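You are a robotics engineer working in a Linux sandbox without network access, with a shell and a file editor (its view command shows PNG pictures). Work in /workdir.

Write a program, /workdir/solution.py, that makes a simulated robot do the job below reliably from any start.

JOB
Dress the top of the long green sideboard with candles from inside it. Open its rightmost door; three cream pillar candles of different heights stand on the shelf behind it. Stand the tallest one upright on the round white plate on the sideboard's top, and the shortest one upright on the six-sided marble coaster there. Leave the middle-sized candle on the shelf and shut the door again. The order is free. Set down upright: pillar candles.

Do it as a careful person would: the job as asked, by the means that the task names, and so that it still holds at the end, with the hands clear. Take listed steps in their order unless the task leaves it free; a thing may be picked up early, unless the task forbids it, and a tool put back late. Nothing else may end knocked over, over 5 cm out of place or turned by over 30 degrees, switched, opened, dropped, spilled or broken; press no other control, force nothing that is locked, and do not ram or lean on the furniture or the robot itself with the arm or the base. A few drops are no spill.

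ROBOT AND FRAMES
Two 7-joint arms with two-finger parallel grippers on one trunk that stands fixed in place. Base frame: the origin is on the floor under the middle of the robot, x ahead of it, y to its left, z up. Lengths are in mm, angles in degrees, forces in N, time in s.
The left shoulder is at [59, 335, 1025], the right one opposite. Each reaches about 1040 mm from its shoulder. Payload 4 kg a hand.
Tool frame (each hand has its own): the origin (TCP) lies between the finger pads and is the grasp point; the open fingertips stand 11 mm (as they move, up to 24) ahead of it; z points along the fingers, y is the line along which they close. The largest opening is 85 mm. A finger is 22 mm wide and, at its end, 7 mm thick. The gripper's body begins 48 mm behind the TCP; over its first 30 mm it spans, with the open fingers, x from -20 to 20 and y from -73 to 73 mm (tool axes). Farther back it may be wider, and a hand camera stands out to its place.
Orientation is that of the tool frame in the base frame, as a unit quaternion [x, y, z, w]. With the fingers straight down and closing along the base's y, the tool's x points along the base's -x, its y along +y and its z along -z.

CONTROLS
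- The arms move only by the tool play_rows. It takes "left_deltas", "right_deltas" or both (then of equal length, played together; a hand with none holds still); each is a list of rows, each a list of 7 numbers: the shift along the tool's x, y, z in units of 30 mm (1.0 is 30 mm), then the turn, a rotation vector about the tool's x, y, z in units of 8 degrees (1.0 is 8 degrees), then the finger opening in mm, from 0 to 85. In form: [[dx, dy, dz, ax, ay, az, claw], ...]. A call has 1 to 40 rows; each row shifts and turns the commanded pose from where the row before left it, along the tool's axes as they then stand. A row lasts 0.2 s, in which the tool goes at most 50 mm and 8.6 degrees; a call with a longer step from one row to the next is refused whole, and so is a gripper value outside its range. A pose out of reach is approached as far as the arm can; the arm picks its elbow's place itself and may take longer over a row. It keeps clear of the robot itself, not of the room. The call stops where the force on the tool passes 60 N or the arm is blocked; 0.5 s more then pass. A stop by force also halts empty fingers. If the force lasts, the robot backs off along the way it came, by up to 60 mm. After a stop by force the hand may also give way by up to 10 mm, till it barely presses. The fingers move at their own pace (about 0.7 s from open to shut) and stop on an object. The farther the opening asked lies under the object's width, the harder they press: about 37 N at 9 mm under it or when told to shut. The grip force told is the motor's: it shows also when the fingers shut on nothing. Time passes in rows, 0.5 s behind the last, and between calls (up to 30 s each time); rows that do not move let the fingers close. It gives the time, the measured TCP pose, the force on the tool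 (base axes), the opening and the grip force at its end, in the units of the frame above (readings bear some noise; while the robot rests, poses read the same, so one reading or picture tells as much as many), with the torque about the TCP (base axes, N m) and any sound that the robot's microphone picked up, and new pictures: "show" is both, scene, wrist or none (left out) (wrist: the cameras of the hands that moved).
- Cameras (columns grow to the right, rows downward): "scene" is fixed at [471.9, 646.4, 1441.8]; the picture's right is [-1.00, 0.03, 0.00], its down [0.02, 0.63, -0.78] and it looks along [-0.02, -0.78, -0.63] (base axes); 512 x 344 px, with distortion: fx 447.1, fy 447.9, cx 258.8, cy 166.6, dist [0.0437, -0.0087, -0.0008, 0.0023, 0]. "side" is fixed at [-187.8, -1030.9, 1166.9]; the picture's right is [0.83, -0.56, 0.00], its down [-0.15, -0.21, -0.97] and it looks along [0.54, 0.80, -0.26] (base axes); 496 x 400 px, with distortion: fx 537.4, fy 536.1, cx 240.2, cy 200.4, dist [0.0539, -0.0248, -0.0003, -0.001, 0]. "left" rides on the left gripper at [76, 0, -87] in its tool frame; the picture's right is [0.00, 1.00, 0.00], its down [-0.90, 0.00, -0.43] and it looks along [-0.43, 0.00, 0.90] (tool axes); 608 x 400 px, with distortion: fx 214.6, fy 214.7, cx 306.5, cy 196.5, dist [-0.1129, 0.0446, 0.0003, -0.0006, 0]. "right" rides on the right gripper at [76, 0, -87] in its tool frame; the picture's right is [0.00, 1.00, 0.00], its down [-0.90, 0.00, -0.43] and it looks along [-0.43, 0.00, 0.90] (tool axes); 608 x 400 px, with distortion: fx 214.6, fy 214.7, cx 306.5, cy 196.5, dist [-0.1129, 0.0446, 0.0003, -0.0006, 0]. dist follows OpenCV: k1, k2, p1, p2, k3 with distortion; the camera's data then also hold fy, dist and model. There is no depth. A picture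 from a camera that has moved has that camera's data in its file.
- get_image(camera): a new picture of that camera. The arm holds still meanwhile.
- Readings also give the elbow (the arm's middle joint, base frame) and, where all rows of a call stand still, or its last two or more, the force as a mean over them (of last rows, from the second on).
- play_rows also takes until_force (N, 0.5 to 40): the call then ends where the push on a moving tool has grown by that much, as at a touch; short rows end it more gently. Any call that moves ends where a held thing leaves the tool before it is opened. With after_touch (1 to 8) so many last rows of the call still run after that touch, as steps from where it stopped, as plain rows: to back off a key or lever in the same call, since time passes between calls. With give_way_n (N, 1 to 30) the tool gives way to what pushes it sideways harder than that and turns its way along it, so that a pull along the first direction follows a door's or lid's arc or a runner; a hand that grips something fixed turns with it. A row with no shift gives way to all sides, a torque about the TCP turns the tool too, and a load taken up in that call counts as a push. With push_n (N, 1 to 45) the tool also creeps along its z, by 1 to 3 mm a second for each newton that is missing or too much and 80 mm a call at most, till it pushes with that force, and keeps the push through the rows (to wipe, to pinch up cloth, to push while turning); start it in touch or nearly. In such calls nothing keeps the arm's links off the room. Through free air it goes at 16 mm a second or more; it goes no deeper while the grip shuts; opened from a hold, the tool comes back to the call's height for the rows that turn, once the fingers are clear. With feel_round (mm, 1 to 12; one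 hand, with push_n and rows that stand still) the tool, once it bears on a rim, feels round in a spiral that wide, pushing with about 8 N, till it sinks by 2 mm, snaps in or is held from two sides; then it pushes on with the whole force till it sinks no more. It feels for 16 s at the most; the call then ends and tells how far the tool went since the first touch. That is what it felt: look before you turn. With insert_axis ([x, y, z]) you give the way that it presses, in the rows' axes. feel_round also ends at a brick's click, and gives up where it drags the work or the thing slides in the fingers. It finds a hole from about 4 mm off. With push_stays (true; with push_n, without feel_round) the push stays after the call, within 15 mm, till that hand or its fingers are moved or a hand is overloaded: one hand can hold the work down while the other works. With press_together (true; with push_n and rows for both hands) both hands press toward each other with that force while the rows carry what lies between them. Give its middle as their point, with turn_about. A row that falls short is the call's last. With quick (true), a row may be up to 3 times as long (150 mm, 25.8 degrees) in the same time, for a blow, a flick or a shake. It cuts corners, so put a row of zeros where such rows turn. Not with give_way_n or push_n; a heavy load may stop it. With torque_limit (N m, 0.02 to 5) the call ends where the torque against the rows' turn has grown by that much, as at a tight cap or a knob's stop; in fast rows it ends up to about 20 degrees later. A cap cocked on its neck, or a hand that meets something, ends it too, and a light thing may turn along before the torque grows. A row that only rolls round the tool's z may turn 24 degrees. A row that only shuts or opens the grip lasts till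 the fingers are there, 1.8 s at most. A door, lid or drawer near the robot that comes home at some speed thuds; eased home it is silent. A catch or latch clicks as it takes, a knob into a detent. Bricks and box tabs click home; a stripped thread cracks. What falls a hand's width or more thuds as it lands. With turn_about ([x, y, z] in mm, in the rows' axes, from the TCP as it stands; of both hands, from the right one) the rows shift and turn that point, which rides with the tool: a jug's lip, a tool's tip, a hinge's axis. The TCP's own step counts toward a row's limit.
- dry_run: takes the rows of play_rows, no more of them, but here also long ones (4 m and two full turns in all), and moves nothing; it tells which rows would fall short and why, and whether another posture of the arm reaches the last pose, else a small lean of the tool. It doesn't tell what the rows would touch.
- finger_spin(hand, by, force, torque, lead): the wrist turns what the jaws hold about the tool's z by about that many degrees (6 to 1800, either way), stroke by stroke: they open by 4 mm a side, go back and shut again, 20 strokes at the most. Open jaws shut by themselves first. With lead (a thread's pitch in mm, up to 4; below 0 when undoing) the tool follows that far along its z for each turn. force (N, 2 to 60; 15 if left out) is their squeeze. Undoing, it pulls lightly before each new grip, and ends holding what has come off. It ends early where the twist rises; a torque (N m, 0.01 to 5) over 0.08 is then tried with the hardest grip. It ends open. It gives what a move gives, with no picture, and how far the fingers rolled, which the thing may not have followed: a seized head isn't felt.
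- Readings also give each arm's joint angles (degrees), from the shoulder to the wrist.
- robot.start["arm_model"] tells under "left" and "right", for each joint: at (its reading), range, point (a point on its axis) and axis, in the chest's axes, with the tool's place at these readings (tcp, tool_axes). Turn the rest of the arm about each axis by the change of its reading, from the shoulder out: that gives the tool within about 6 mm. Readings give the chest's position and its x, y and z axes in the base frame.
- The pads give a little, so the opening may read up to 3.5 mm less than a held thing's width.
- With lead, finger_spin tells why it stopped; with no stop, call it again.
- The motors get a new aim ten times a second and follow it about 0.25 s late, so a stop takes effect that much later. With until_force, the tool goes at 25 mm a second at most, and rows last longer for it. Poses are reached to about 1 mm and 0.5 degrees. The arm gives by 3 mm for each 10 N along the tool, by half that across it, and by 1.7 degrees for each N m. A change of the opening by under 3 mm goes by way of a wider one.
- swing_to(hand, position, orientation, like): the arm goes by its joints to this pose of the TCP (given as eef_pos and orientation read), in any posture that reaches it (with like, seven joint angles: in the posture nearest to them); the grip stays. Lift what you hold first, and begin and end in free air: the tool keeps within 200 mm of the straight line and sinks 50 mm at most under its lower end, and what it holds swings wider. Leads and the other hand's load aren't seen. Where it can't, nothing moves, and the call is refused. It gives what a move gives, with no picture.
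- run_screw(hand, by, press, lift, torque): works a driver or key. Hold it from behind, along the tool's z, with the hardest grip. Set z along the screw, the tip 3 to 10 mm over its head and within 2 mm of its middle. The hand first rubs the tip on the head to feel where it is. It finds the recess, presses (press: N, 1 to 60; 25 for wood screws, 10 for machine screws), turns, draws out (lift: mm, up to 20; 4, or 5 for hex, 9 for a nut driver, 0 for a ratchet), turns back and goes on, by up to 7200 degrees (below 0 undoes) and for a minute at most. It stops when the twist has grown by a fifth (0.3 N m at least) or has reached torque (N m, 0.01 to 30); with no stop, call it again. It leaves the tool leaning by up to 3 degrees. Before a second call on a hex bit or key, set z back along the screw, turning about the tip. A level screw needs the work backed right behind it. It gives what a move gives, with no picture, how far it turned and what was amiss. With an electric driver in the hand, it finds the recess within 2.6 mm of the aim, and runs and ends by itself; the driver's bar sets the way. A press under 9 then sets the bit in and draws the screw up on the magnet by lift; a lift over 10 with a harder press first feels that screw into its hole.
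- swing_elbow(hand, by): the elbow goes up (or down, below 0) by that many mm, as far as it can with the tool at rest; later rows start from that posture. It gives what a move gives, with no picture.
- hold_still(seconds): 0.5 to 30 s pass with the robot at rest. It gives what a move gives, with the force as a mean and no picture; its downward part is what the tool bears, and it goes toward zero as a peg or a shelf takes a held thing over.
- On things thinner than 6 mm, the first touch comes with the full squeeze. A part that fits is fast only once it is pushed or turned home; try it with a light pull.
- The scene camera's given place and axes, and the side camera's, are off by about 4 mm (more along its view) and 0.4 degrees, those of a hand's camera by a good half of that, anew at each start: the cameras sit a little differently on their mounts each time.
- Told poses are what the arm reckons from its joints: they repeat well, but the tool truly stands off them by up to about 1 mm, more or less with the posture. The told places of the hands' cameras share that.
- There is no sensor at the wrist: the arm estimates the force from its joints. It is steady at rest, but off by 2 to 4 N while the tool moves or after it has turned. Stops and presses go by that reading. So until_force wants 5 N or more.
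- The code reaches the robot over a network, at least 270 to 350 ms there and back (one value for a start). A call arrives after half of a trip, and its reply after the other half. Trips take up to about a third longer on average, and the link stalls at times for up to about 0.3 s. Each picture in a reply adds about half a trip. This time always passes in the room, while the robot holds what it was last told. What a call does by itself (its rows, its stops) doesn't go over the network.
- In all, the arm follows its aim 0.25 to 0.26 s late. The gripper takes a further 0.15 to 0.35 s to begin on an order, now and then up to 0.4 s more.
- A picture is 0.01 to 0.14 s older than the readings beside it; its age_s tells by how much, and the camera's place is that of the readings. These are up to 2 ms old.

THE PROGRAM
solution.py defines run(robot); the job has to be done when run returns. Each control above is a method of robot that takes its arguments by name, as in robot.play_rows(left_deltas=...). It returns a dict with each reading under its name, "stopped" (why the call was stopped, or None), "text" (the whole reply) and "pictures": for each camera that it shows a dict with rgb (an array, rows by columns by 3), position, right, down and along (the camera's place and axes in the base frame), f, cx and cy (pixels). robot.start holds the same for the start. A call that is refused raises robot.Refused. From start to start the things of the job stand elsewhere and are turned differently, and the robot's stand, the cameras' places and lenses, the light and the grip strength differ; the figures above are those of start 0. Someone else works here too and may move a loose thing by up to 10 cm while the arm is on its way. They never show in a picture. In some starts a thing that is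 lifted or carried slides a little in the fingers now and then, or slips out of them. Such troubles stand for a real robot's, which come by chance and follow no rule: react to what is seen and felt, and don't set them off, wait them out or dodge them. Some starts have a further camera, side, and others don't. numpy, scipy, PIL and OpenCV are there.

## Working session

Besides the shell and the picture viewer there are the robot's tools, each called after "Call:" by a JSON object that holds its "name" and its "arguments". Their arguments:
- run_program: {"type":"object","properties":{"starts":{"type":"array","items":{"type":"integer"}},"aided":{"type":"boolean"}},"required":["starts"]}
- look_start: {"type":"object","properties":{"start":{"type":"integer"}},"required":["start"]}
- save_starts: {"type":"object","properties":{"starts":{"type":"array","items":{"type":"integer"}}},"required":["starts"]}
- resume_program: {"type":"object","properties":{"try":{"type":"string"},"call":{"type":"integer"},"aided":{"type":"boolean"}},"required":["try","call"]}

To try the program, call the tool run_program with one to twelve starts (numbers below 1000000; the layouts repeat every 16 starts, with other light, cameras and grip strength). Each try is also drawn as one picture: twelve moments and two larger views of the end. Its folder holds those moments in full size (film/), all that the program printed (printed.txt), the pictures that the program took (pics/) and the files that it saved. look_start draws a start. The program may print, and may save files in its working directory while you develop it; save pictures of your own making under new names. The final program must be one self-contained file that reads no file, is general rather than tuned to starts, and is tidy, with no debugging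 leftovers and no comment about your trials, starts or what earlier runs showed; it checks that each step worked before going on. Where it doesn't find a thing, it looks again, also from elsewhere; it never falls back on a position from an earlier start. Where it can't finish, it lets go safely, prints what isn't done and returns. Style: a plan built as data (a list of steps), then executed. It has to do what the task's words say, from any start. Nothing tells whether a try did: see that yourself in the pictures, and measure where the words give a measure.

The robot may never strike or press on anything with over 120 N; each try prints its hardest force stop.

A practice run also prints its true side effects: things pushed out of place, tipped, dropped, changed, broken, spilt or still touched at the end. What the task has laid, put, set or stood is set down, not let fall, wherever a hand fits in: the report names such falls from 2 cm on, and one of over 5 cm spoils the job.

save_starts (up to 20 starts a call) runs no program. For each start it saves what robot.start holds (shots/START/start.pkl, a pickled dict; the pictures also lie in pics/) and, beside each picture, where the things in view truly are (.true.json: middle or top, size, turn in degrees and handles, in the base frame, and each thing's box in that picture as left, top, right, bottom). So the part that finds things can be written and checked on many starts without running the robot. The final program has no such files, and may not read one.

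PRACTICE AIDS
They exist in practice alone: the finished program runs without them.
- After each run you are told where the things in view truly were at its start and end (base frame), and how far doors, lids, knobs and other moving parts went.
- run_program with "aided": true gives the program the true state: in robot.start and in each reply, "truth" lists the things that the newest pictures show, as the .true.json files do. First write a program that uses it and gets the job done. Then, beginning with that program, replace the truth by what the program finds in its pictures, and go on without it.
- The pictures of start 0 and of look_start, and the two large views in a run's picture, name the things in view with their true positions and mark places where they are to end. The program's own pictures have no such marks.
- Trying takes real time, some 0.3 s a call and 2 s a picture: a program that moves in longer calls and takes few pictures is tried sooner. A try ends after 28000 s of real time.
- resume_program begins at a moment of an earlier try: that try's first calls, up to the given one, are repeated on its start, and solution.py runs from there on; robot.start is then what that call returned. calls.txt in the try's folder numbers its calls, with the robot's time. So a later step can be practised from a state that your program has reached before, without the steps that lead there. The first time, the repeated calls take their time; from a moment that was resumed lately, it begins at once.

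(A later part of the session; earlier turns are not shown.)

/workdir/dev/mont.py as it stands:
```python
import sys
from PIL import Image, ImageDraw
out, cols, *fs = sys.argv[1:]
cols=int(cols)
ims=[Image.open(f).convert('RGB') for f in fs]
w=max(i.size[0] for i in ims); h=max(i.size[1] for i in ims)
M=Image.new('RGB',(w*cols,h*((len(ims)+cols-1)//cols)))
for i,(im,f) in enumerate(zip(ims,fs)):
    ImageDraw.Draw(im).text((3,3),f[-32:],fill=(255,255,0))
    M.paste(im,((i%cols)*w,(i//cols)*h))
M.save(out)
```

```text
truly, at the end (base frame, mm): fourth sideboard door middle [577.0, -69.0, 484.0], turned to 39.5 degrees (shut 0.0, open 108.0); tall pillar candle middle [853.0, 123.0, 545.0], turned -39.0 degrees; side plate middle [747.0, 102.0, 770.0], turned -43.0 degrees; short pillar candle middle [630.0, 329.0, 512.0], turned -142.0 degrees; marble coaster middle [715.0, 396.0, 764.0], turned 162.0 degrees; bowl price tag middle [594.0, 451.0, 862.0], turned to -0.0 degrees (shut -2.0, open 150.0); medium pillar candle middle [757.0, 234.0, 525.0], turned -45.0 degrees; onyx bowl middle [392.0, 671.0, 866.0], turned -45.0 degrees; right lamp price tag middle [776.0, 253.0, 1151.0], turned to -0.0 degrees (shut -2.0, open 150.0)
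truly, parts that move: fourth sideboard door turns from 0 (shut) to 108 (open) degrees: 0 at the start, 0 to 52.3 on the way, 39.5 at the end; bowl price tag turns from -2 (shut) to 150 (open) degrees: -0 at the start, -0 to -0 on the way, -0 at the end; right lamp price tag turns from -2 (shut) to 150 (open) degrees: -0 at the start, -0 to -0 on the way, -0 at the end; painting price tag turns from -2 (shut) to 150 (open) degrees: 0 at the start, 0 to 0 on the way, 0 at the end; third sideboard door turns from 0 (shut) to 100 (open) degrees: 0 at the start, 0 to 0 on the way, 0 at the end
51.0, 862.0], 'moves': 'turns', 'axis': [-0.99, -0.14, 0.0], 'pivot': [594.0, 451.0, 954.0], 'now': -0.0, 'shut_open': [-2.0, 150.0]}, {'name': 'medium pillar candle', 'centre': [757.0, 234.0, 525.0], 'size': [70.0, 70.0, 100.0], 'yaw': -45.0, 'tilt': 0, 'foot_top_z': [475.0, 575.0]}, {'name': 'onyx bowl', 'centre': [392.0, 671.0, 866.0], 'size': [594.0, 364.0, 212.0], 'yaw': -45.0, 'tilt': 0, 'foot_top_z': [760.0, 972.0]}, {'name': 'right lamp price tag', 'centre': [776.0, 253.0, 1151.0], 'moves': 'turns', 'axis': [-0.71, 0.71, 0.0], 'pivot': [776.0, 253.0, 1235.0], 'now': -0.0, 'shut_open': [-2.0, 150.0]}], 'pictures': {}}
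{'stopped': None, 'text': 'right hand would fall short: row 1 (row 1: joint 7 at its end (1 is at the shoulder); short by 537.0 mm and 0.0 degrees; no clear posture reaches the last pose from here)', 'right hand would fall short': 'row 1 (row 1: joint 7 at its end (1 is at the shoulder); short by 537.0 mm and 0.0 degrees; no clear posture reaches the last pose from here)', 'truth': [{'name': 'fourth sideboard door', 'centre': [577.0, -69.0, 484.0], 'handles': [[355.0, -71.0, 735.0]], 'moves': 'turns', 'axis': [0.0, 0.0, 1.0], 'pivot': [822.0, -96.0, 0.0], 'now': 39.5, 'shut_open': [0.0, 108.0]}, {'name': 'tall pillar candle', 'centre': [853.0, 123.0, 545.0], 'size': [70.0, 70.0, 140.0], 'yaw': -39.0, 'tilt': 0, 'foot_top_z': [475.0, 615.0]}, {'name': 'side plate', 'centre': [747.0, 102.0, 770.0], 'size': [200.0, 197.0, 20.0], 'yaw': -43.0, 'tilt': 0, 'foot_top_z': [760.0, 780.0]}, {'name': 'short pillar candle', 'centre': [630.0, 329.0, 512.0], 'size': [70.0, 70.0, 75.0], 'yaw': -142.0, 'tilt': 0, 'foot_top_z': [475.0, 550.0]}, {'name': 'marble coaster', 'centre': [715.0, 396.0, 764.0], 'size': [87.0, 100.0, 8.0], 'yaw': 162.0, 'tilt': 0, 'foot_top_z': [760.0, 768.0]}, {'name': 'bowl price tag', 'centre': [594.0, 451.0, 862.0], 'moves': 'turns', 'axis': [-0.99, -0.14, 0.0], 'pivot': [594.0, 451.0, 954.0], 'now': -0.0, 'shut_open': [-2.0, 150.0]}, {'name': 'medium pillar candle', 'centre': [757.0, 234.0, 525.0], 'size': [70.0, 70.0, 100.0], 'yaw': -45.0, 'tilt': 0, 'foot_top_z': [475.0, 575.0]}, {'name': 'onyx bowl', 'centre': [392.0, 671.0, 866.0], 'size': [594.0, 364.0, 212.0], 'yaw': -45.0, 'tilt': 0, 'foot_top_z': [760.0, 972.0]}, {'name': 'right lamp price tag', 'centre': [776.0, 253.0, 1151.0], 'moves': 'turns', 'axis': [-0.71, 0.71, 0.0], 'pivot': [776.0, 253.0, 1235.0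], 'now': -0.0, 'shut_open': [-2.0, 150.0]}], 'pictures': {}}

start 7: the program ran to its end; ended at 31 s after 21 calls; force stops 0; side effects: none; picture: runs/004_start7/film.png
truly, at the start (base frame, mm): fourth sideboard door middle [650.0, 80.0, 484.0], turned to 0.0 degrees (shut 0.0, open 108.0); side plate middle [843.0, 54.0, 770.0], turned 126.0 degrees; marble coaster middle [665.0, 370.0, 764.0], turned 24.0 degrees; bowl price tag middle [595.0, 451.0, 862.0], turned to -0.0 degrees (shut -2.0, open 150.0); right lamp price tag middle [776.0, 253.0, 1151.0], turned to -0.0 degrees (shut -2.0, open 150.0); right marble lamp middle [817.0, 293.0, 1143.0], turned -45.0 degrees; right marble lamp knob middle [793.0, 269.0, 1288.0], turned to 90.0 degrees (shut 0.0, open 90.0)
truly, at the end (base frame, mm): fourth sideboard door middle [576.0, -89.0, 484.0], turned to 44.0 degrees (shut 0.0, open 108.0); tall pillar candle middle [860.0, 82.0, 545.0], turned 57.0 degrees; side plate middle [843.0, 54.0, 770.0], turned 126.0 degrees; short pillar candle middle [686.0, 307.0, 512.0], turned -38.0 degrees; marble coaster middle [665.0, 370.0, 764.0], turned 24.0 degrees; bowl price tag middle [595.0, 451.0, 862.0], turned to -0.0 degrees (shut -2.0, open 150.0); medium pillar candle middle [757.0, 233.0, 525.0], turned -45.0 degrees; onyx bowl middle [392.0, 671.0, 866.0], turned -45.0 degrees; right lamp price tag middle [776.0, 253.0, 1151.0], turned to -0.0 degrees (shut -2.0, open 150.0)
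truly, parts that move: fourth sideboard door turns from 0 (shut) to 108 (open) degrees: 0 at the start, 0 to 52 on the way, 44 at the end; bowl price tag turns from -2 (shut) to 150 (open) degrees: -0 at the start, -0 to -0 on the way, -0 at the end; right lamp price tag turns from -2 (shut) to 150 (open) degrees: -0 at the start, -0 to -0 on the way, -0 at the end; right marble lamp knob turns from 0 (shut) to 90 (open) degrees: 90 at the start, 90 to 90 on the way, 90 at the end; third sideboard door turns from 0 (shut) to 100 (open) degrees: 0 at the start, 0 to 0 on the way, 0 at the end
0, 451.0, 862.0], 'moves': 'turns', 'axis': [-0.99, -0.14, 0.0], 'pivot': [595.0, 451.0, 954.0], 'now': -0.0, 'shut_open': [-2.0, 150.0]}, {'name': 'medium pillar candle', 'centre': [757.0, 233.0, 525.0], 'size': [70.0, 70.0, 100.0], 'yaw': -45.0, 'tilt': 0, 'foot_top_z': [475.0, 575.0]}, {'name': 'onyx bowl', 'centre': [392.0, 671.0, 866.0], 'size': [594.0, 364.0, 212.0], 'yaw': -45.0, 'tilt': 0, 'foot_top_z': [760.0, 972.0]}, {'name': 'right lamp price tag', 'centre': [776.0, 253.0, 1151.0], 'moves': 'turns', 'axis': [-0.71, 0.71, 0.0], 'pivot': [776.0, 253.0, 1235.0], 'now': -0.0, 'shut_open': [-2.0, 150.0]}], 'pictures': {}}
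{'stopped': None, 'text': 'right hand would fall short: row 1 (row 1: joint 7 at its end (1 is at the shoulder); short by 536.0 mm and 0.0 degrees; no clear posture reaches the last pose from here)', 'right hand would fall short': 'row 1 (row 1: joint 7 at its end (1 is at the shoulder); short by 536.0 mm and 0.0 degrees; no clear posture reaches the last pose from here)', 'truth': [{'name': 'fourth sideboard door', 'centre': [576.0, -89.0, 484.0], 'handles': [[355.0, -109.0, 735.0]], 'moves': 'turns', 'axis': [0.0, 0.0, 1.0], 'pivot': [822.0, -97.0, 0.0], 'now': 44.0, 'shut_open': [0.0, 108.0]}, {'name': 'tall pillar candle', 'centre': [860.0, 82.0, 545.0], 'size': [70.0, 70.0, 140.0], 'yaw': 57.0, 'tilt': 0, 'foot_top_z': [475.0, 615.0]}, {'name': 'side plate', 'centre': [843.0, 54.0, 770.0], 'size': [200.0, 197.0, 20.0], 'yaw': 126.0, 'tilt': 0, 'foot_top_z': [760.0, 780.0]}, {'name': 'short pillar candle', 'centre': [686.0, 307.0, 512.0], 'size': [70.0, 70.0, 75.0], 'yaw': -38.0, 'tilt': 0, 'foot_top_z': [475.0, 550.0]}, {'name': 'marble coaster', 'centre': [665.0, 370.0, 764.0], 'size': [87.0, 100.0, 8.0], 'yaw': 24.0, 'tilt': 0, 'foot_top_z': [760.0, 768.0]}, {'name': 'bowl price tag', 'centre': [595.0, 451.0, 862.0], 'moves': 'turns', 'axis': [-0.99, -0.14, 0.0], 'pivot': [595.0, 451.0, 954.0], 'now': -0.0, 'shut_open': [-2.0, 150.0]}, {'name': 'medium pillar candle', 'centre': [757.0, 233.0, 525.0], 'size': [70.0, 70.0, 100.0], 'yaw': -45.0, 'tilt': 0, 'foot_top_z': [475.0, 575.0]}, {'name': 'onyx bowl', 'centre': [392.0, 671.0, 866.0], 'size': [594.0, 364.0, 212.0], 'yaw': -45.0, 'tilt': 0, 'foot_top_z': [760.0, 972.0]}, {'name': 'right lamp price tag', 'centre': [776.0, 253.0, 1151.0], 'moves': 'turns', 'axis': [-0.71, 0.71, 0.0], 'pivot': [776.0, 253.0, 1235.0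], 'now': -0.0, 'shut_open': [-2.0, 150.0]}], 'pictures': {}}

start 8: the program ran to its end; ended at 35 s after 21 calls; force stops 0; side effects: none; picture: runs/004_start8/film.png
truly, at the start (base frame, mm): fourth sideboard door middle [650.0, 80.0, 484.0], turned to 0.0 degrees (shut 0.0, open 108.0); side plate middle [827.0, 28.0, 770.0], turned 138.0 degrees; marble coaster middle [689.0, 203.0, 764.0], turned -86.0 degrees; bowl price tag middle [594.0, 451.0, 862.0], turned to -0.0 degrees (shut -2.0, open 150.0); right lamp price tag middle [776.0, 253.0, 1151.0], turned to -0.0 degrees (shut -2.0, open 150.0); right marble lamp middle [817.0, 294.0, 1143.0], turned -45.0 degrees; right marble lamp knob middle [792.0, 270.0, 1288.0], turned to 90.0 degrees (shut 0.0, open 90.0)
truly, at the end (base frame, mm): fourth sideboard door middle [576.0, -88.0, 484.0], turned to 43.8 degrees (shut 0.0, open 108.0); tall pillar candle middle [887.0, 86.0, 545.0], turned 177.0 degrees; side plate middle [827.0, 28.0, 770.0], turned 138.0 degrees; short pillar candle middle [650.0, 304.0, 512.0], turned -139.0 degrees; marble coaster middle [689.0, 203.0, 764.0], turned -86.0 degrees; bowl price tag middle [594.0, 451.0, 862.0], turned to -0.0 degrees (shut -2.0, open 150.0); medium pillar candle middle [757.0, 234.0, 525.0], turned -45.0 degrees; onyx bowl middle [392.0, 671.0, 866.0], turned -45.0 degrees; right lamp price tag middle [776.0, 253.0, 1151.0], turned to -0.0 degrees (shut -2.0, open 150.0)
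truly, parts that move: fourth sideboard door turns from 0 (shut) to 108 (open) degrees: 0 at the start, 0 to 52.3 on the way, 43.8 at the end; bowl price tag turns from -2 (shut) to 150 (open) degrees: -0 at the start, -0 to -0 on the way, -0 at the end; right lamp price tag turns from -2 (shut) to 150 (open) degrees: -0 at the start, -0 to -0 on the way, -0 at the end; right marble lamp knob turns from 0 (shut) to 90 (open) degrees: 90 at the start, 90 to 90 on the way, 90 at the end; third sideboard door turns from 0 (shut) to 100 (open) degrees: 0 at the start, 0 to 0 on the way, 0 at the end
451.0, 862.0], 'moves': 'turns', 'axis': [-0.99, -0.14, 0.0], 'pivot': [594.0, 451.0, 954.0], 'now': -0.0, 'shut_open': [-2.0, 150.0]}, {'name': 'medium pillar candle', 'centre': [757.0, 234.0, 525.0], 'size': [70.0, 70.0, 100.0], 'yaw': -45.0, 'tilt': 0, 'foot_top_z': [475.0, 575.0]}, {'name': 'onyx bowl', 'centre': [392.0, 671.0, 866.0], 'size': [594.0, 364.0, 212.0], 'yaw': -45.0, 'tilt': 0, 'foot_top_z': [760.0, 972.0]}, {'name': 'right lamp price tag', 'centre': [776.0, 253.0, 1151.0], 'moves': 'turns', 'axis': [-0.71, 0.71, 0.0], 'pivot': [776.0, 253.0, 1235.0], 'now': -0.0, 'shut_open': [-2.0, 150.0]}], 'pictures': {}}
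{'stopped': None, 'text': 'right hand would fall short: row 1 (row 1: joint 7 at its end (1 is at the shoulder); short by 536.0 mm and 0.0 degrees; no clear posture reaches the last pose from here)', 'right hand would fall short': 'row 1 (row 1: joint 7 at its end (1 is at the shoulder); short by 536.0 mm and 0.0 degrees; no clear posture reaches the last pose from here)', 'truth': [{'name': 'fourth sideboard door', 'centre': [576.0, -88.0, 484.0], 'handles': [[355.0, -107.0, 735.0]], 'moves': 'turns', 'axis': [0.0, 0.0, 1.0], 'pivot': [822.0, -96.0, 0.0], 'now': 43.8, 'shut_open': [0.0, 108.0]}, {'name': 'tall pillar candle', 'centre': [887.0, 86.0, 545.0], 'size': [70.0, 70.0, 140.0], 'yaw': 177.0, 'tilt': 0, 'foot_top_z': [475.0, 615.0]}, {'name': 'side plate', 'centre': [827.0, 28.0, 770.0], 'size': [200.0, 197.0, 20.0], 'yaw': 138.0, 'tilt': 0, 'foot_top_z': [760.0, 780.0]}, {'name': 'short pillar candle', 'centre': [650.0, 304.0, 512.0], 'size': [70.0, 70.0, 75.0], 'yaw': -139.0, 'tilt': 0, 'foot_top_z': [475.0, 550.0]}, {'name': 'marble coaster', 'centre': [689.0, 203.0, 764.0], 'size': [87.0, 100.0, 8.0], 'yaw': -86.0, 'tilt': 0, 'foot_top_z': [760.0, 768.0]}, {'name': 'bowl price tag', 'centre': [594.0, 451.0, 862.0], 'moves': 'turns', 'axis': [-0.99, -0.14, 0.0], 'pivot': [594.0, 451.0, 954.0], 'now': -0.0, 'shut_open': [-2.0, 150.0]}, {'name': 'medium pillar candle', 'centre': [757.0, 234.0, 525.0], 'size': [70.0, 70.0, 100.0], 'yaw': -45.0, 'tilt': 0, 'foot_top_z': [475.0, 575.0]}, {'name': 'onyx bowl', 'centre': [392.0, 671.0, 866.0], 'size': [594.0, 364.0, 212.0], 'yaw': -45.0, 'tilt': 0, 'foot_top_z': [760.0, 972.0]}, {'name': 'right lamp price tag', 'centre': [776.0, 253.0, 1151.0], 'moves': 'turns', 'axis': [-0.71, 0.71, 0.0], 'pivot': [776.0, 253.0, 1235.0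], 'now': -0.0, 'shut_open': [-2.0, 150.0]}], 'pictures': {}}

start 9: the program ran to its end; ended at 34 s after 20 calls; force stops 0; side effects: none; picture: runs/004_start9/film.png
truly, at the start (base frame, mm): fourth sideboard door middle [646.0, -297.0, 484.0], turned to 0.0 degrees (shut 0.0, open 108.0); side plate middle [627.0, -520.0, 770.0], turned -51.0 degrees; marble coaster middle [772.0, -310.0, 764.0], turned 108.0 degrees; right lamp price tag middle [819.0, -423.0, 1151.0], turned to -0.0 degrees (shut -2.0, open 150.0); right marble lamp middle [859.0, -463.0, 1143.0], turned -135.0 degrees
truly, at the end (base frame, mm): fourth sideboard door middle [646.0, -297.0, 484.0], turned to 0.0 degrees (shut 0.0, open 108.0); side plate middle [627.0, -520.0, 770.0], turned -51.0 degrees; marble coaster middle [772.0, -310.0, 764.0], turned 108.0 degrees; right lamp price tag middle [819.0, -423.0, 1151.0], turned to -0.0 degrees (shut -2.0, open 150.0); bowl price tag middle [1016.0, -241.0, 862.0], turned to -0.0 degrees (shut -2.0, open 150.0)
truly, parts that move: fourth sideboard door turns from 0 (shut) to 108 (open) degrees: 0 at the start, 0 to 0 on the way, 0 at the end; right lamp price tag turns from -2 (shut) to 150 (open) degrees: -0 at the start, -0 to -0 on the way, -0 at the end; bowl price tag turns from -2 (shut) to 150 (open) degrees: -0 at the start, -0 to -0 on the way, -0 at the end
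None 0.0
TRUE side plate [148.  75. 770.] [200.0, 197.0, 20.0] None
TRUE marble coaster [103. 326. 764.] [87.0, 100.0, 8.0] None
TRUE right lamp price tag [ 216.  279. 1151.] None -0.0
TRUE bowl price tag [226. 547. 862.] None -0.0
{'stopped': None, 'text': 'every row is in reach', 'every row is in reach': '', 'truth': [{'name': 'fourth sideboard door', 'centre': [646.0, -297.0, 484.0], 'handles': [[785.0, -124.0, 735.0]], 'moves': 'turns', 'axis': [0.0, 0.0, 1.0], 'pivot': [469.0, -468.0, 0.0], 'now': 0.0, 'shut_open': [0.0, 108.0]}, {'name': 'side plate', 'centre': [627.0, -520.0, 770.0], 'size': [200.0, 197.0, 20.0], 'yaw': -51.0, 'tilt': 0, 'foot_top_z': [760.0, 780.0]}, {'name': 'marble coaster', 'centre': [772.0, -310.0, 764.0], 'size': [87.0, 100.0, 8.0], 'yaw': 108.0, 'tilt': 0, 'foot_top_z': [760.0, 768.0]}, {'name': 'right lamp price tag', 'centre': [819.0, -423.0, 1151.0], 'moves': 'turns', 'axis': [0.71, 0.71, 0.0], 'pivot': [819.0, -423.0, 1235.0], 'now': -0.0, 'shut_open': [-2.0, 150.0]}, {'name': 'bowl price tag', 'centre': [1016.0, -241.0, 862.0], 'moves': 'turns', 'axis': [-0.14, 0.99, 0.0], 'pivot': [1017.0, -241.0, 954.0], 'now': -0.0, 'shut_open': [-2.0, 150.0]}], 'pictures': {}}
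{'stopped': None, 'text': 'left hand would fall short: row 1 (row 1: joint 7 at its end (1 is at the shoulder); short by 678.0 mm and 0.0 degrees; no clear posture reaches the last pose from here)', 'left hand would fall short': 'row 1 (row 1: joint 7 at its end (1 is at the shoulder); short by 678.0 mm and 0.0 degrees; no clear posture reaches the last pose from here)', 'truth': [{'name': 'fourth sideboard door', 'centre': [646.0, -297.0, 484.0], 'handles': [[785.0, -124.0, 735.0]], 'moves': 'turns', 'axis': [0.0, 0.0, 1.0], 'pivot': [469.0, -468.0, 0.0], 'now': 0.0, 'shut_open': [0.0, 108.0]}, {'name': 'side plate', 'centre': [627.0, -520.0, 770.0], 'size': [200.0, 197.0, 20.0], 'yaw': -51.0, 'tilt': 0, 'foot_top_z': [760.0, 780.0]}, {'name': 'marble coaster', 'centre': [772.0, -310.0, 764.0], 'size': [87.0, 100.0, 8.0], 'yaw': 108.0, 'tilt': 0, 'foot_top_z': [760.0, 768.0]}, {'name': 'right lamp price tag', 'centre': [819.0, -423.0, 1151.0], 'moves': 'turns', 'axis': [0.71, 0.71, 0.0], 'pivot': [819.0, -423.0, 1235.0], 'now': -0.0, 'shut_open': [-2.0, 150.0]}, {'name': 'bowl price tag', 'centre': [1016.0, -241.0, 862.0], 'moves': 'turns', 'axis': [-0.14, 0.99, 0.0], 'pivot': [1017.0, -241.0, 954.0], 'now': -0.0, 'shut_open': [-2.0, 150.0]}], 'pictures': {}}

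start 10: the program ran to its end; ended at 30 s after 20 calls; force stops 0; side effects: none; picture: runs/004_start10/film.png
truly, at the start (base frame, mm): fourth sideboard door middle [667.0, -53.0, 484.0], turned to 0.0 degrees (shut 0.0, open 108.0); side plate middle [759.0, -194.0, 770.0], turned -4.0 degrees; marble coaster middle [886.0, 114.0, 764.0], turned -81.0 degrees
truly, at the end (base frame, mm): fourth sideboard door middle [433.0, -211.0, 484.0], turned to 69.8 degrees (shut 0.0, open 108.0); tall pillar candle middle [849.0, -187.0, 545.0], turned 151.0 degrees; side plate middle [759.0, -194.0, 770.0], turned -4.0 degrees; short pillar candle middle [869.0, 114.0, 512.0], turned 104.0 degrees; marble coaster middle [886.0, 114.0, 764.0], turned -81.0 degrees; medium pillar candle middle [850.0, -20.0, 525.0], turned -90.0 degrees; bowl price tag middle [889.0, 248.0, 862.0], turned to -0.0 degrees (shut -2.0, open 150.0)
truly, parts that move: fourth sideboard door turns from 0 (shut) to 108 (open) degrees: 0 at the start, 0 to 69.8 on the way, 69.8 at the end; bowl price tag turns from -2 (shut) to 150 (open) degrees: -0 at the start, -0 to -0 on the way, -0 at the end; right lamp price tag turns from -2 (shut) to 150 (open) degrees: -0 at the start, -0 to -0 on the way, -0 at the end; third sideboard door turns from 0 (shut) to 100 (open) degrees: 0 at the start, 0 to 0 on the way, 0 at the end
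69.8, 'shut_open': [0.0, 108.0]}, {'name': 'tall pillar candle', 'centre': [849.0, -187.0, 545.0], 'size': [70.0, 70.0, 140.0], 'yaw': 151.0, 'tilt': 0, 'foot_top_z': [475.0, 615.0]}, {'name': 'side plate', 'centre': [759.0, -194.0, 770.0], 'size': [200.0, 197.0, 20.0], 'yaw': -4.0, 'tilt': 0, 'foot_top_z': [760.0, 780.0]}, {'name': 'short pillar candle', 'centre': [869.0, 114.0, 512.0], 'size': [70.0, 70.0, 75.0], 'yaw': 104.0, 'tilt': 0, 'foot_top_z': [475.0, 550.0]}, {'name': 'marble coaster', 'centre': [886.0, 114.0, 764.0], 'size': [87.0, 100.0, 8.0], 'yaw': -81.0, 'tilt': 0, 'foot_top_z': [760.0, 768.0]}, {'name': 'medium pillar candle', 'centre': [850.0, -20.0, 525.0], 'size': [70.0, 70.0, 100.0], 'yaw': -90.0, 'tilt': 0, 'foot_top_z': [475.0, 575.0]}, {'name': 'bowl price tag', 'centre': [889.0, 248.0, 862.0], 'moves': 'turns', 'axis': [-0.8, 0.6, 0.0], 'pivot': [889.0, 248.0, 954.0], 'now': -0.0, 'shut_open': [-2.0, 150.0]}], 'pictures': {}}
{'stopped': None, 'text': 'left hand would fall short: row 1 (row 1: joint 4 at its end (1 is at the shoulder); short by 521.0 mm and 0.0 degrees; no clear posture reaches the last pose from here)', 'left hand would fall short': 'row 1 (row 1: joint 4 at its end (1 is at the shoulder); short by 521.0 mm and 0.0 degrees; no clear posture reaches the last pose from here)', 'truth': [{'name': 'fourth sideboard door', 'centre': [433.0, -211.0, 484.0], 'handles': [[218.0, -157.0, 735.0]], 'moves': 'turns', 'axis': [0.0, 0.0, 1.0], 'pivot': [663.0, -300.0, 0.0], 'now': 69.8, 'shut_open': [0.0, 108.0]}, {'name': 'tall pillar candle', 'centre': [849.0, -187.0, 545.0], 'size': [70.0, 70.0, 140.0], 'yaw': 151.0, 'tilt': 0, 'foot_top_z': [475.0, 615.0]}, {'name': 'side plate', 'centre': [759.0, -194.0, 770.0], 'size': [200.0, 197.0, 20.0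], 'yaw': -4.0, 'tilt': 0, 'foot_top_z': [760.0, 780.0]}, {'name': 'short pillar candle', 'centre': [869.0, 114.0, 512.0], 'size': [70.0, 70.0, 75.0], 'yaw': 104.0, 'tilt': 0, 'foot_top_z': [475.0, 550.0]}, {'name': 'marble coaster', 'centre': [886.0, 114.0, 764.0], 'size': [87.0, 100.0, 8.0], 'yaw': -81.0, 'tilt': 0, 'foot_top_z': [760.0, 768.0]}, {'name': 'medium pillar candle', 'centre': [850.0, -20.0, 525.0], 'size': [70.0, 70.0, 100.0], 'yaw': -90.0, 'tilt': 0, 'foot_top_z': [475.0, 575.0]}, {'name': 'bowl price tag', 'centre': [889.0, 248.0, 862.0], 'moves': 'turns', 'axis': [-0.8, 0.6, 0.0], 'pivot': [889.0, 248.0, 954.0], 'now': -0.0, 'shut_open': [-2.0, 150.0]}], 'pictures': {}}

start 11: the program ran to its end; ended at 34 s after 21 calls; force stops 0; side effects: none; picture: runs/004_start11/film.png
truly, at the start (base frame, mm): fourth sideboard door middle [650.0, 80.0, 484.0], turned to 0.0 degrees (shut 0.0, open 108.0); side plate middle [902.0, 93.0, 770.0], turned -128.0 degrees; marble coaster middle [675.0, 164.0, 764.0], turned 18.0 degrees; bowl price tag middle [595.0, 451.0, 862.0], turned to -0.0 degrees (shut -2.0, open 150.0); right marble lamp middle [817.0, 293.0, 1143.0], turned -45.0 degrees; right lamp price tag middle [776.0, 253.0, 1151.0], turned to -0.0 degrees (shut -2.0, open 150.0); onyx bowl middle [392.0, 671.0, 866.0], turned -45.0 degrees; painting price tag middle [862.0, 569.0, 846.0], turned to 0.0 degrees (shut -2.0, open 150.0)
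truly, at the end (base frame, mm): fourth sideboard door middle [576.0, -94.0, 484.0], turned to 45.2 degrees (shut 0.0, open 108.0); tall pillar candle middle [802.0, 141.0, 545.0], turned 177.0 degrees; side plate middle [902.0, 93.0, 770.0], turned -128.0 degrees; short pillar candle middle [626.0, 365.0, 512.0], turned -132.0 degrees; marble coaster middle [675.0, 164.0, 764.0], turned 18.0 degrees; bowl price tag middle [595.0, 451.0, 862.0], turned to -0.0 degrees (shut -2.0, open 150.0); medium pillar candle middle [757.0, 233.0, 525.0], turned -45.0 degrees; onyx bowl middle [392.0, 671.0, 866.0], turned -45.0 degrees; right lamp price tag middle [776.0, 253.0, 1151.0], turned to -0.0 degrees (shut -2.0, open 150.0)
truly, parts that move: fourth sideboard door turns from 0 (shut) to 108 (open) degrees: 0 at the start, 0 to 51.6 on the way, 45.2 at the end; bowl price tag turns from -2 (shut) to 150 (open) degrees: -0 at the start, -0 to -0 on the way, -0 at the end; right lamp price tag turns from -2 (shut) to 150 (open) degrees: -0 at the start, -0 to -0 on the way, -0 at the end; painting price tag turns from -2 (shut) to 150 (open) degrees: 0 at the start, 0 to 0 on the way, 0 at the end; third sideboard door turns from 0 (shut) to 100 (open) degrees: 0 at the start, 0 to 0 on the way, 0 at the end
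51.0, 862.0], 'moves': 'turns', 'axis': [-0.99, -0.14, 0.0], 'pivot': [595.0, 451.0, 954.0], 'now': -0.0, 'shut_open': [-2.0, 150.0]}, {'name': 'medium pillar candle', 'centre': [757.0, 233.0, 525.0], 'size': [70.0, 70.0, 100.0], 'yaw': -45.0, 'tilt': 0, 'foot_top_z': [475.0, 575.0]}, {'name': 'onyx bowl', 'centre': [392.0, 671.0, 866.0], 'size': [594.0, 364.0, 212.0], 'yaw': -45.0, 'tilt': 0, 'foot_top_z': [760.0, 972.0]}, {'name': 'right lamp price tag', 'centre': [776.0, 253.0, 1151.0], 'moves': 'turns', 'axis': [-0.71, 0.71, 0.0], 'pivot': [776.0, 253.0, 1235.0], 'now': -0.0, 'shut_open': [-2.0, 150.0]}], 'pictures': {}}
{'stopped': None, 'text': 'right hand would fall short: row 1 (row 1: joint 7 at its end (1 is at the shoulder); short by 536.0 mm and 0.0 degrees; no clear posture reaches the last pose from here)', 'right hand would fall short': 'row 1 (row 1: joint 7 at its end (1 is at the shoulder); short by 536.0 mm and 0.0 degrees; no clear posture reaches the last pose from here)', 'truth': [{'name': 'fourth sideboard door', 'centre': [576.0, -94.0, 484.0], 'handles': [[355.0, -118.0, 735.0]], 'moves': 'turns', 'axis': [0.0, 0.0, 1.0], 'pivot': [822.0, -97.0, 0.0], 'now': 45.2, 'shut_open': [0.0, 108.0]}, {'name': 'tall pillar candle', 'centre': [802.0, 141.0, 545.0], 'size': [70.0, 70.0, 140.0], 'yaw': 177.0, 'tilt': 0, 'foot_top_z': [475.0, 615.0]}, {'name': 'side plate', 'centre': [902.0, 93.0, 770.0], 'size': [200.0, 197.0, 20.0], 'yaw': -128.0, 'tilt': 0, 'foot_top_z': [760.0, 780.0]}, {'name': 'short pillar candle', 'centre': [626.0, 365.0, 512.0], 'size': [70.0, 70.0, 75.0], 'yaw': -132.0, 'tilt': 0, 'foot_top_z': [475.0, 550.0]}, {'name': 'marble coaster', 'centre': [675.0, 164.0, 764.0], 'size': [87.0, 100.0, 8.0], 'yaw': 18.0, 'tilt': 0, 'foot_top_z':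 [760.0, 768.0]}, {'name': 'bowl price tag', 'centre': [595.0, 451.0, 862.0], 'moves': 'turns', 'axis': [-0.99, -0.14, 0.0], 'pivot': [595.0, 451.0, 954.0], 'now': -0.0, 'shut_open': [-2.0, 150.0]}, {'name': 'medium pillar candle', 'centre': [757.0, 233.0, 525.0], 'size': [70.0, 70.0, 100.0], 'yaw': -45.0, 'tilt': 0, 'foot_top_z': [475.0, 575.0]}, {'name': 'onyx bowl', 'centre': [392.0, 671.0, 866.0], 'size': [594.0, 364.0, 212.0], 'yaw': -45.0, 'tilt': 0, 'foot_top_z': [760.0, 972.0]}, {'name': 'right lamp price tag', 'centre': [776.0, 253.0, 1151.0], 'moves': 'turns', 'axis': [-0.71, 0.71, 0.0], 'pivot': [776.0, 253.0, 1235.0], 'now': -0.0, 'shut_open': [-2.0, 150.0]}], 'pictures': {}}

start 12: the program ran to its end; ended at 35 s after 21 calls; force stops 0; side effects: none; picture: runs/004_start12/film.png
truly, at the start (base frame, mm): fourth sideboard door middle [580.0, 80.0, 484.0], turned to 0.0 degrees (shut 0.0, open 108.0); side plate middle [783.0, 63.0, 770.0], turned 42.0 degrees; marble coaster middle [543.0, 187.0, 764.0], turned 61.0 degrees; right lamp price tag middle [705.0, 253.0, 1151.0], turned to -0.0 degrees (shut -2.0, open 150.0); right marble lamp middle [746.0, 293.0, 1143.0], turned -45.0 degrees; bowl price tag middle [524.0, 451.0, 862.0], turned to -0.0 degrees (shut -2.0, open 150.0)
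truly, at the end (base frame, mm): fourth sideboard door middle [505.0, -95.0, 484.0], turned to 45.5 degrees (shut 0.0, open 108.0); tall pillar candle middle [804.0, 70.0, 545.0], turned -95.0 degrees; side plate middle [783.0, 63.0, 770.0], turned 42.0 degrees; short pillar candle middle [619.0, 296.0, 512.0], turned -52.0 degrees; marble coaster middle [543.0, 187.0, 764.0], turned 61.0 degrees; bowl price tag middle [524.0, 451.0, 862.0], turned to -0.0 degrees (shut -2.0, open 150.0); medium pillar candle middle [686.0, 233.0, 525.0], turned -45.0 degrees; right lamp price tag middle [705.0, 253.0, 1151.0], turned to -0.0 degrees (shut -2.0, open 150.0); onyx bowl middle [322.0, 671.0, 866.0], turned -45.0 degrees; right marble lamp middle [746.0, 293.0, 1143.0], turned -45.0 degrees
truly, parts that move: fourth sideboard door turns from 0 (shut) to 108 (open) degrees: 0 at the start, 0 to 55 on the way, 45.5 at the end; right lamp price tag turns from -2 (shut) to 150 (open) degrees: -0 at the start, -0 to -0 on the way, -0 at the end; bowl price tag turns from -2 (shut) to 150 (open) degrees: -0 at the start, -0 to -0 on the way, -0 at the end; third sideboard door turns from 0 (shut) to 100 (open) degrees: 0 at the start, 0 to 0 on the way, 0 at the end
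ot_top_z': [475.0, 575.0]}, {'name': 'right lamp price tag', 'centre': [705.0, 253.0, 1151.0], 'moves': 'turns', 'axis': [-0.71, 0.71, 0.0], 'pivot': [706.0, 253.0, 1235.0], 'now': -0.0, 'shut_open': [-2.0, 150.0]}, {'name': 'onyx bowl', 'centre': [322.0, 671.0, 866.0], 'size': [594.0, 364.0, 212.0], 'yaw': -45.0, 'tilt': 0, 'foot_top_z': [760.0, 972.0]}, {'name': 'right marble lamp', 'centre': [746.0, 293.0, 1143.0], 'size': [121.0, 115.0, 766.0], 'yaw': -45.0, 'tilt': 0, 'foot_top_z': [760.0, 1526.0]}], 'pictures': {}}
{'stopped': None, 'text': 'right hand would fall short: row 1 (row 1: the arm is stretched; short by 485.0 mm and 0.0 degrees; no clear posture reaches the last pose from here)', 'right hand would fall short': 'row 1 (row 1: the arm is stretched; short by 485.0 mm and 0.0 degrees; no clear posture reaches the last pose from here)', 'truth': [{'name': 'fourth sideboard door', 'centre': [505.0, -95.0, 484.0], 'handles': [[284.0, -121.0, 735.0]], 'moves': 'turns', 'axis': [0.0, 0.0, 1.0], 'pivot': [751.0, -97.0, 0.0], 'now': 45.5, 'shut_open': [0.0, 108.0]}, {'name': 'tall pillar candle', 'centre': [804.0, 70.0, 545.0], 'size': [70.0, 70.0, 140.0], 'yaw': -95.0, 'tilt': 0, 'foot_top_z': [475.0, 615.0]}, {'name': 'side plate', 'centre': [783.0, 63.0, 770.0], 'size': [200.0, 197.0, 20.0], 'yaw': 42.0, 'tilt': 0, 'foot_top_z': [760.0, 780.0]}, {'name': 'short pillar candle', 'centre': [619.0, 296.0, 512.0], 'size': [70.0, 70.0, 75.0], 'yaw': -52.0, 'tilt': 0, 'foot_top_z': [475.0, 550.0]}, {'name': 'marble coaster', 'centre': [543.0, 187.0, 764.0], 'size': [87.0, 100.0, 8.0], 'yaw': 61.0, 'tilt': 0, 'foot_top_z': [760.0, 768.0]}, {'name': 'bowl price tag', 'centre': [524.0, 451.0, 862.0], 'moves': 'turns', 'axis': [-0.99, -0.14, 0.0], 'pivot': [524.0, 451.0, 954.0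], 'now': -0.0, 'shut_open': [-2.0, 150.0]}, {'name': 'medium pillar candle', 'centre': [686.0, 233.0, 525.0], 'size': [70.0, 70.0, 100.0], 'yaw': -45.0, 'tilt': 0, 'foot_top_z': [475.0, 575.0]}, {'name': 'right lamp price tag', 'centre': [705.0, 253.0, 1151.0], 'moves': 'turns', 'axis': [-0.71, 0.71, 0.0], 'pivot': [706.0, 253.0, 1235.0], 'now': -0.0, 'shut_open': [-2.0, 150.0]}, {'name': 'onyx bowl', 'centre': [322.0, 671.0, 866.0], 'size': [594.0, 364.0, 212.0], 'yaw': -45.0, 'tilt': 0, 'foot_top_z': [760.0, 972.0]}, {'name': 'right marble lamp', 'centre': [746.0, 293.0, 1143.0], 'size': [121.0, 115.0, 766.0], 'yaw': -45.0, 'tilt': 0, 'foot_top_z': [760.0, 1526.0]}], 'pictures': {}}
```

```bash
cd /workdir; for s in 1 5 6 9; do echo == $s; grep -E "^(move|claw)" runs/004_start$s/printed.txt | cut -c1-200 | sed 's/ stop None//; s/, / /g'; done; grep -v -E "^(move|claw|TRUE|\{)" runs/004_start1/printed.txt | cut -c1-200 | head -20
```

```text
== 1
move t 2.8 right [399.6 -480.0 1120.3] F [1.0 0.1 0.7] gap 85.2 0.0 q [-78.3 26.7 -85.5 83.0 26.6 93.9 175.4] elb [86.1 -512.0 1403.9]
move t 3.8 left [543.0 240.3 1000.2] F [-1.3 -0.7 -0.2] gap 85.2 0.0 q [-24.5 43.9 -70.1 78.2 40.8 85.3 137.1] elb [318.1 458.2 1331.8]
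move t 6.4 left [603.3 266.4 820.1] F [-1.1 1.0 0.8] gap 55.2 0.1 q [-24.5 55.5 -58.0 93.3 61.3 55.8 126.3] elb [369.0 480.0 1268.0]
move t 9.1 left [639.3 266.6 733.3] F [-0.3 -0.1 -0.6] gap 55.2 0.1 q [-20.6 65.5 -52.1 87.7 68.3 50.9 125.5] elb [413.9 471.9 1204.0]
claw t 11.2 left [639.2 267.0 733.2] F [-1.0 0.2 0.0] gap 33.6 41.3 q [-20.6 65.4 -52.0 87.8 68.4 50.9 125.3] elb [414.1 471.0 1204.0]
move t 12.9 left [623.6 265.9 733.3] F [1.4 -0.5 2.5] gap 33.6 40.6 q [-20.5 63.7 -50.8 91.6 69.5 48.9 120.0] elb [409.0 469.0 1215.0]
move t 14.9 left [488.4 233.6 733.0] F [1.7 0.1 1.8] gap 33.6 40.6 q [-12.6 53.4 -44.1 115.9 78.5 40.5 74.4] elb [385.0 410.2 1278.9]
move t 17.0 left [369.2 163.7 733.1] F [3.2 -1.3 -0.6] gap 33.6 40.3 q [5.8 50.6 -43.9 127.8 82.2 42.3 29.5] elb [382.0 305.0 1295.1]
move t 19.1 left [275.6 62.6 733.1] F [8.0 -1.1 0.7] gap 33.6 41.0 q [27.7 53.2 -46.7 122.2 70.4 48.6 1.3] elb [359.1 181.0 1280.0]
move t 21.2 left [215.9 -61.7 733.1] F [9.2 -1.9 1.1] gap 33.6 41.4 q [43.8 59.1 -47.8 102.1 56.7 57.8 -10.1] elb [324.0 86.8 1245.1]
claw t 23.6 left [215.8 -61.7 733.0] F [0.5 -1.0 0.5] gap 55.2 0.1 q [43.9 59.0 -47.6 102.2 56.7 57.6 -10.1] elb [323.0 86.9 1245.0]
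move t 24.8 left [211.2 -67.9 800.7] F [-0.4 -0.2 0.5] gap 55.2 0.0 q [41.9 52.7 -52.6 99.9 49.4 64.1 -4.4] elb [312.3 114.0 1284.1]
move t 27.5 left [443.4 129.1 830.4] F [0.4 0.4 1.8] gap 85.2 0.1 q [-5.4 44.5 -61.0 123.0 82.0 51.1 71.3] elb [349.1 366.2 1329.0]
move t 29.8 left [553.1 100.3 700.0] F [0.4 0.0 -0.4] gap 85.2 0.1 q [13.6 65.4 -34.5 118.1 129.4 60.1 32.1] elb [432.0 247.0 1203.0]
== 5
move t 2.6 left [400.4 450.3 1120.7] F [-0.5 -1.2 -0.2] gap 85.3 0.1 q [-76.1 22.5 -82.3 84.4 22.1 91.9 175.4] elb [86.9 484.1 1416.0]
move t 5.8 right [355.7 128.4 1000.6] F [0.6 0.3 1.0] gap 85.3 0.0 q [34.0 42.6 -49.8 66.0 31.6 84.3 146.4] elb [297.2 -179.0 1337.9]
move t 8.2 right [376.7 191.8 819.6] F [2.3 -0.6 1.2] gap 55.2 0.0 q [38.8 54.5 -41.2 78.2 45.0 54.2 134.9] elb [328.9 -122.0 1272.9]
move t 11.5 right [403.5 216.7 732.7] F [2.8 -1.2 1.9] gap 55.2 0.1 q [41.5 64.3 -36.6 72.9 49.6 48.0 133.9] elb [347.1 -85.1 1210.8]
claw t 13.1 right [403.8 216.3 732.6] F [2.8 -0.7 1.2] gap 33.6 39.5 q [41.5 64.3 -36.6 72.9 49.6 48.0 133.9] elb [347.1 -85.1 1210.8]
move t 14.8 right [393.6 204.2 732.6] F [3.5 1.6 1.8] gap 33.6 40.0 q [40.6 63.0 -36.9 76.7 50.3 46.5 134.2] elb [347.9 -92.2 1219.1]
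move t 16.9 right [320.8 85.1 732.9] F [2.4 1.7 0.3] gap 33.6 40.1 q [33.6 52.3 -35.7 107.7 61.9 29.6 133.5] elb [339.0 -152.2 1285.0]
move t 19.7 right [286.4 -47.1 732.9] F [2.7 0.4 -2.0] gap 33.6 39.5 q [27.3 43.6 -26.3 130.3 84.3 12.2 132.2] elb [319.1 -203.0 1332.1]
move t 21.8 right [292.4 -185.7 733.0] F [3.8 1.6 -2.2] gap 33.6 39.7 q [2.5 42.2 -23.8 141.8 123.7 6.4 134.3] elb [341.0 -324.0 1338.1]
move t 23.9 right [338.2 -315.9 733.3] F [8.4 4.5 -1.7] gap 33.6 39.7 q [-7.4 39.3 -1.0 134.1 146.1 -14.1 155.1] elb [324.1 -369.0 1350.1]
move t 26.0 right [408.0 -414.3 733.6] F [9.9 7.7 -2.1] gap 33.6 40.2 q [-13.8 43.1 6.3 115.9 161.2 -30.8 165.5] elb [339.0 -404.2 1331.0]
claw t 28.7 right [407.9 -414.2 732.5] F [2.8 -0.7 2.8] gap 55.2 0.1 q [-13.7 43.2 6.4 116.1 160.9 -30.4 165.2] elb [339.0 -404.2 1331.0]
move t 29.9 right [409.9 -423.1 802.4] F [3.0 -1.0 1.9] gap 55.2 0.0 q [-12.7 34.4 9.4 113.3 164.7 -42.5 163.2] elb [292.0 -388.2 1371.0]
move t 33.2 right [360.9 -19.0 828.9] F [3.0 -0.2 1.3] gap 85.3 0.1 q [69.2 28.5 30.8 127.9 114.0 -15.9 63.5] elb [137.9 -141.9 1393.1]
move t 36.6 right [461.3 38.1 701.5] F [2.4 -1.3 1.6] gap 85.3 0.1 q [11.7 68.5 -40.8 123.2 154.8 49.5 53.0] elb [443.1 -258.0 1183.1]
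== 6
move t 1.5 left [399.5 450.2 1119.5] F [-1.2 -1.2 -0.5] gap 85.2 0.0 q [28.9 7.9 57.5 87.8 -6.9 87.9 -151.6] elb [119.0 306.9 1440.9]
move t 3.6 right [426.3 130.9 999.6] F [0.7 -0.2 -1.0] gap 85.2 0.0 q [38.6 44.5 -31.6 54.0 21.7 86.5 161.0] elb [293.1 -152.0 1326.9]
move t 6.2 right [449.0 192.7 820.7] F [1.7 0.7 -1.0] gap 55.2 0.1 q [41.5 54.5 -26.0 68.8 28.5 52.8 153.4] elb [319.2 -109.0 1270.8]
move t 8.8 right [475.2 217.8 733.6] F [0.6 0.7 0.2] gap 55.2 0.1 q [43.2 65.4 -24.1 61.3 31.2 48.6 153.8] elb [342.1 -73.0 1202.0]
claw t 10.8 right [475.0 217.5 733.1] F [-0.2 1.2 1.1] gap 33.6 30.5 q [43.4 65.6 -23.9 61.0 31.2 49.1 153.7] elb [340.9 -72.0 1201.1]
move t 12.5 right [464.6 205.3 733.1] F [1.0 3.6 0.3] gap 33.6 30.8 q [42.5 63.6 -24.1 66.3 32.2 45.9 153.8] elb [341.0 -80.0 1214.0]
move t 14.8 right [391.5 86.7 732.8] F [-0.8 2.2 0.1] gap 33.6 30.7 q [32.5 52.6 -27.8 98.8 42.1 28.6 159.2] elb [344.0 -156.9 1282.9]
move t 17.0 right [357.0 -46.5 732.9] F [0.4 1.0 -2.5] gap 33.6 31.0 q [14.5 48.0 -34.3 121.0 65.6 19.7 160.8] elb [362.1 -259.0 1308.9]
move t 20.3 right [362.0 -175.1 733.5] F [4.9 2.4 -4.8] gap 33.6 30.4 q [-27.1 96.7 -96.4 128.6 92.1 89.3 175.8] elb [427.1 -531.9 981.9]
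move t 21.5 right [362.1 -177.1 733.5] F [6.1 2.7 -5.8] gap 33.6 30.8 q [-26.5 101.3 -100.9 128.7 93.1 95.6 175.9] elb [425.2 -526.0 949.0]
move t 22.9 right [362.8 -179.2 733.7] F [8.2 4.1 -5.8] gap 33.6 31.0 q [-26.5 101.1 -100.8 128.7 93.0 95.7 176.1] elb [424.8 -527.0 949.9]
claw t 24.8 right [362.9 -179.3 733.8] F [1.0 2.2 -1.4] gap 55.2 0.1 q [-26.5 101.0 -100.6 128.7 93.0 95.6 176.0] elb [425.1 -526.9 951.0]
move t 25.8 right [362.8 -179.2 733.7] F [0.9 2.4 -1.3] gap 55.2 0.1 q [-26.5 101.0 -100.6 128.7 93.0 95.6 176.0] elb [425.1 -526.9 951.0]
move t 28.3 right [432.7 -17.5 830.4] F [1.0 0.3 -0.5] gap 85.2 0.0 q [-3.6 89.2 -106.5 115.8 100.5 96.4 115.1] elb [478.9 -370.0 1037.0]
move t 30.5 right [522.2 41.5 720.4] F [-13.5 2.3 35.1] gap 85.2 0.0 q [-5.6 105.2 -93.6 110.6 133.3 80.9 120.3] elb [464.8 -382.1 921.0]
== 9
move t 1.4 right [399.5 -479.7 1119.9] F [0.4 -0.6 -1.6] gap 85.1 0.0 q [30.7 12.7 69.8 86.2 -12.1 89.3 -141.2] elb [150.0 -287.9 1434.0]
move t 4.6 left [609.7 -51.3 1016.0] F [-2.0 -1.0 -1.4] gap 85.1 0.1 q [32.8 63.7 -33.9 7.5 32.1 110.0 175.5] elb [379.1 132.1 1214.9]
move t 9.1 left [644.7 -62.3 966.2] F [-1.0 -0.1 -2.5] gap 55.1 0.0 q [31.4 72.0 -106.7 8.4 104.0 107.4 175.9] elb [407.0 134.0 1161.1]
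move t 11.4 left [653.3 -66.1 949.9] F [-1.8 0.8 -1.6] gap 55.1 0.1 q [30.9 73.4 -106.2 9.2 103.5 105.3 176.1] elb [411.8 136.0 1150.9]
claw t 13.3 left [653.4 -65.8 949.5] F [-1.5 1.3 -1.2] gap 0.0 30.2 q [30.8 73.5 -106.2 9.3 103.5 105.3 176.1] elb [411.8 136.0 1150.9]
move t 14.6 left [662.3 -69.5 930.7] F [0.2 0.1 0.1] gap 0.0 30.9 q [29.2 75.3 -106.0 12.3 102.6 103.1 175.6] elb [419.9 144.1 1137.1]
move t 15.9 left [687.1 -75.2 871.9] F [1.4 0.0 -3.2] gap 0.0 30.9 q [27.3 80.2 -103.9 15.1 101.3 96.4 175.5] elb [434.1 152.1 1102.1]
move t 19.0 left [518.9 -3.2 732.0] F [-1.8 1.1 -1.8] gap 0.0 30.6 q [3.6 95.2 -96.8 90.2 105.8 95.6 96.9] elb [480.1 316.1 993.0]
move t 21.1 left [379.4 -9.6 734.6] F [-1.6 0.6 -3.5] gap 0.0 30.0 q [11.2 90.4 -90.8 107.0 98.2 96.8 54.6] elb [475.0 260.1 1027.9]
move t 23.2 left [250.4 -55.3 733.3] F [-1.2 4.0 -1.0] gap 0.0 30.3 q [29.1 87.9 -87.9 107.8 91.5 96.8 18.1] elb [433.0 135.0 1045.9]
claw t 25.1 left [250.2 -54.9 733.3] F [-1.6 3.6 -0.6] gap 55.1 0.1 q [29.0 88.0 -88.0 107.9 91.5 96.8 18.1] elb [432.9 136.1 1045.9]
move t 26.5 left [244.9 -57.8 800.5] F [-0.4 1.9 -4.3] gap 55.1 0.2 q [29.5 78.9 -90.9 106.4 82.2 97.0 19.3] elb [424.1 137.0 1111.9]
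move t 29.8 left [547.2 -80.2 831.0] F [-2.3 -0.4 -2.0] gap 85.1 0.1 q [4.6 78.8 -89.5 85.0 93.2 76.4 133.9] elb [471.1 308.8 1113.0]
move t 32.3 left [601.5 -178.7 700.8] F [-0.8 1.4 -2.2] gap 85.1 0.2 q [9.5 95.2 -79.6 82.2 128.8 55.1 118.4] elb [476.1 271.0 993.0]
t: 12.9
left_eef_pos: [623.6, 265.9, 733.3]
left_orientation: [-0.016, 0.996, 0.001, 0.091]
left_wrist_force: [1.4, -0.5, 2.5]
left_moment: [0.31, -0.26, 0.32]
left_finger_gap: 33.6
left_finger_force: 40.6
left_joint angles: [-20.5, 63.7, -50.8, 91.6, 69.5, 48.9, 120.0]
left_elbow: [409.0, 469.0, 1215.0]
right_eef_pos: [399.5, -479.8, 1119.9]
right_orientation: [0.0, 1.0, 0.0, 0.0]
right_wrist_force: [-0.1, 0.1, 0.5]
right_moment: [0.07, 0.23, -0.27]
right_finger_gap: 85.2
right_finger_force: 0.1
right_joint angles: [-77.8, 26.7, -85.1, 82.9, 26.6, 94.1, 175.3]
right_elbow: [87.8, -510.9, 1403.8]
left joints allow a turn about the tool's z of: [60.0, -360.0]
chest position: [-0.0, 0.2, 1024.7]
chest axes: [[1.0, 0.0, 0.0], [0.0, 1.0, 0.0], [0.0, 0.0, 1.0]]
```

```bash
cd /workdir; python3 dev/mont.py pics/z.png 3 $(for s in 1 2 3 5 10 8; do ls runs/004_start$s/pics/*_{left,right}.png | grep -v 000_ | sort | tail -1; done) 2>/dev/null; ls runs/004_start1/film
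```

```text
00_0s.png
01_6s.png
02_6s.png
03_13s.png
04_13s.png
05_19s.png
06_19s.png
07_25s.png
08_25s.png
09_30s.png
10_30s.png
11_31s.png
```

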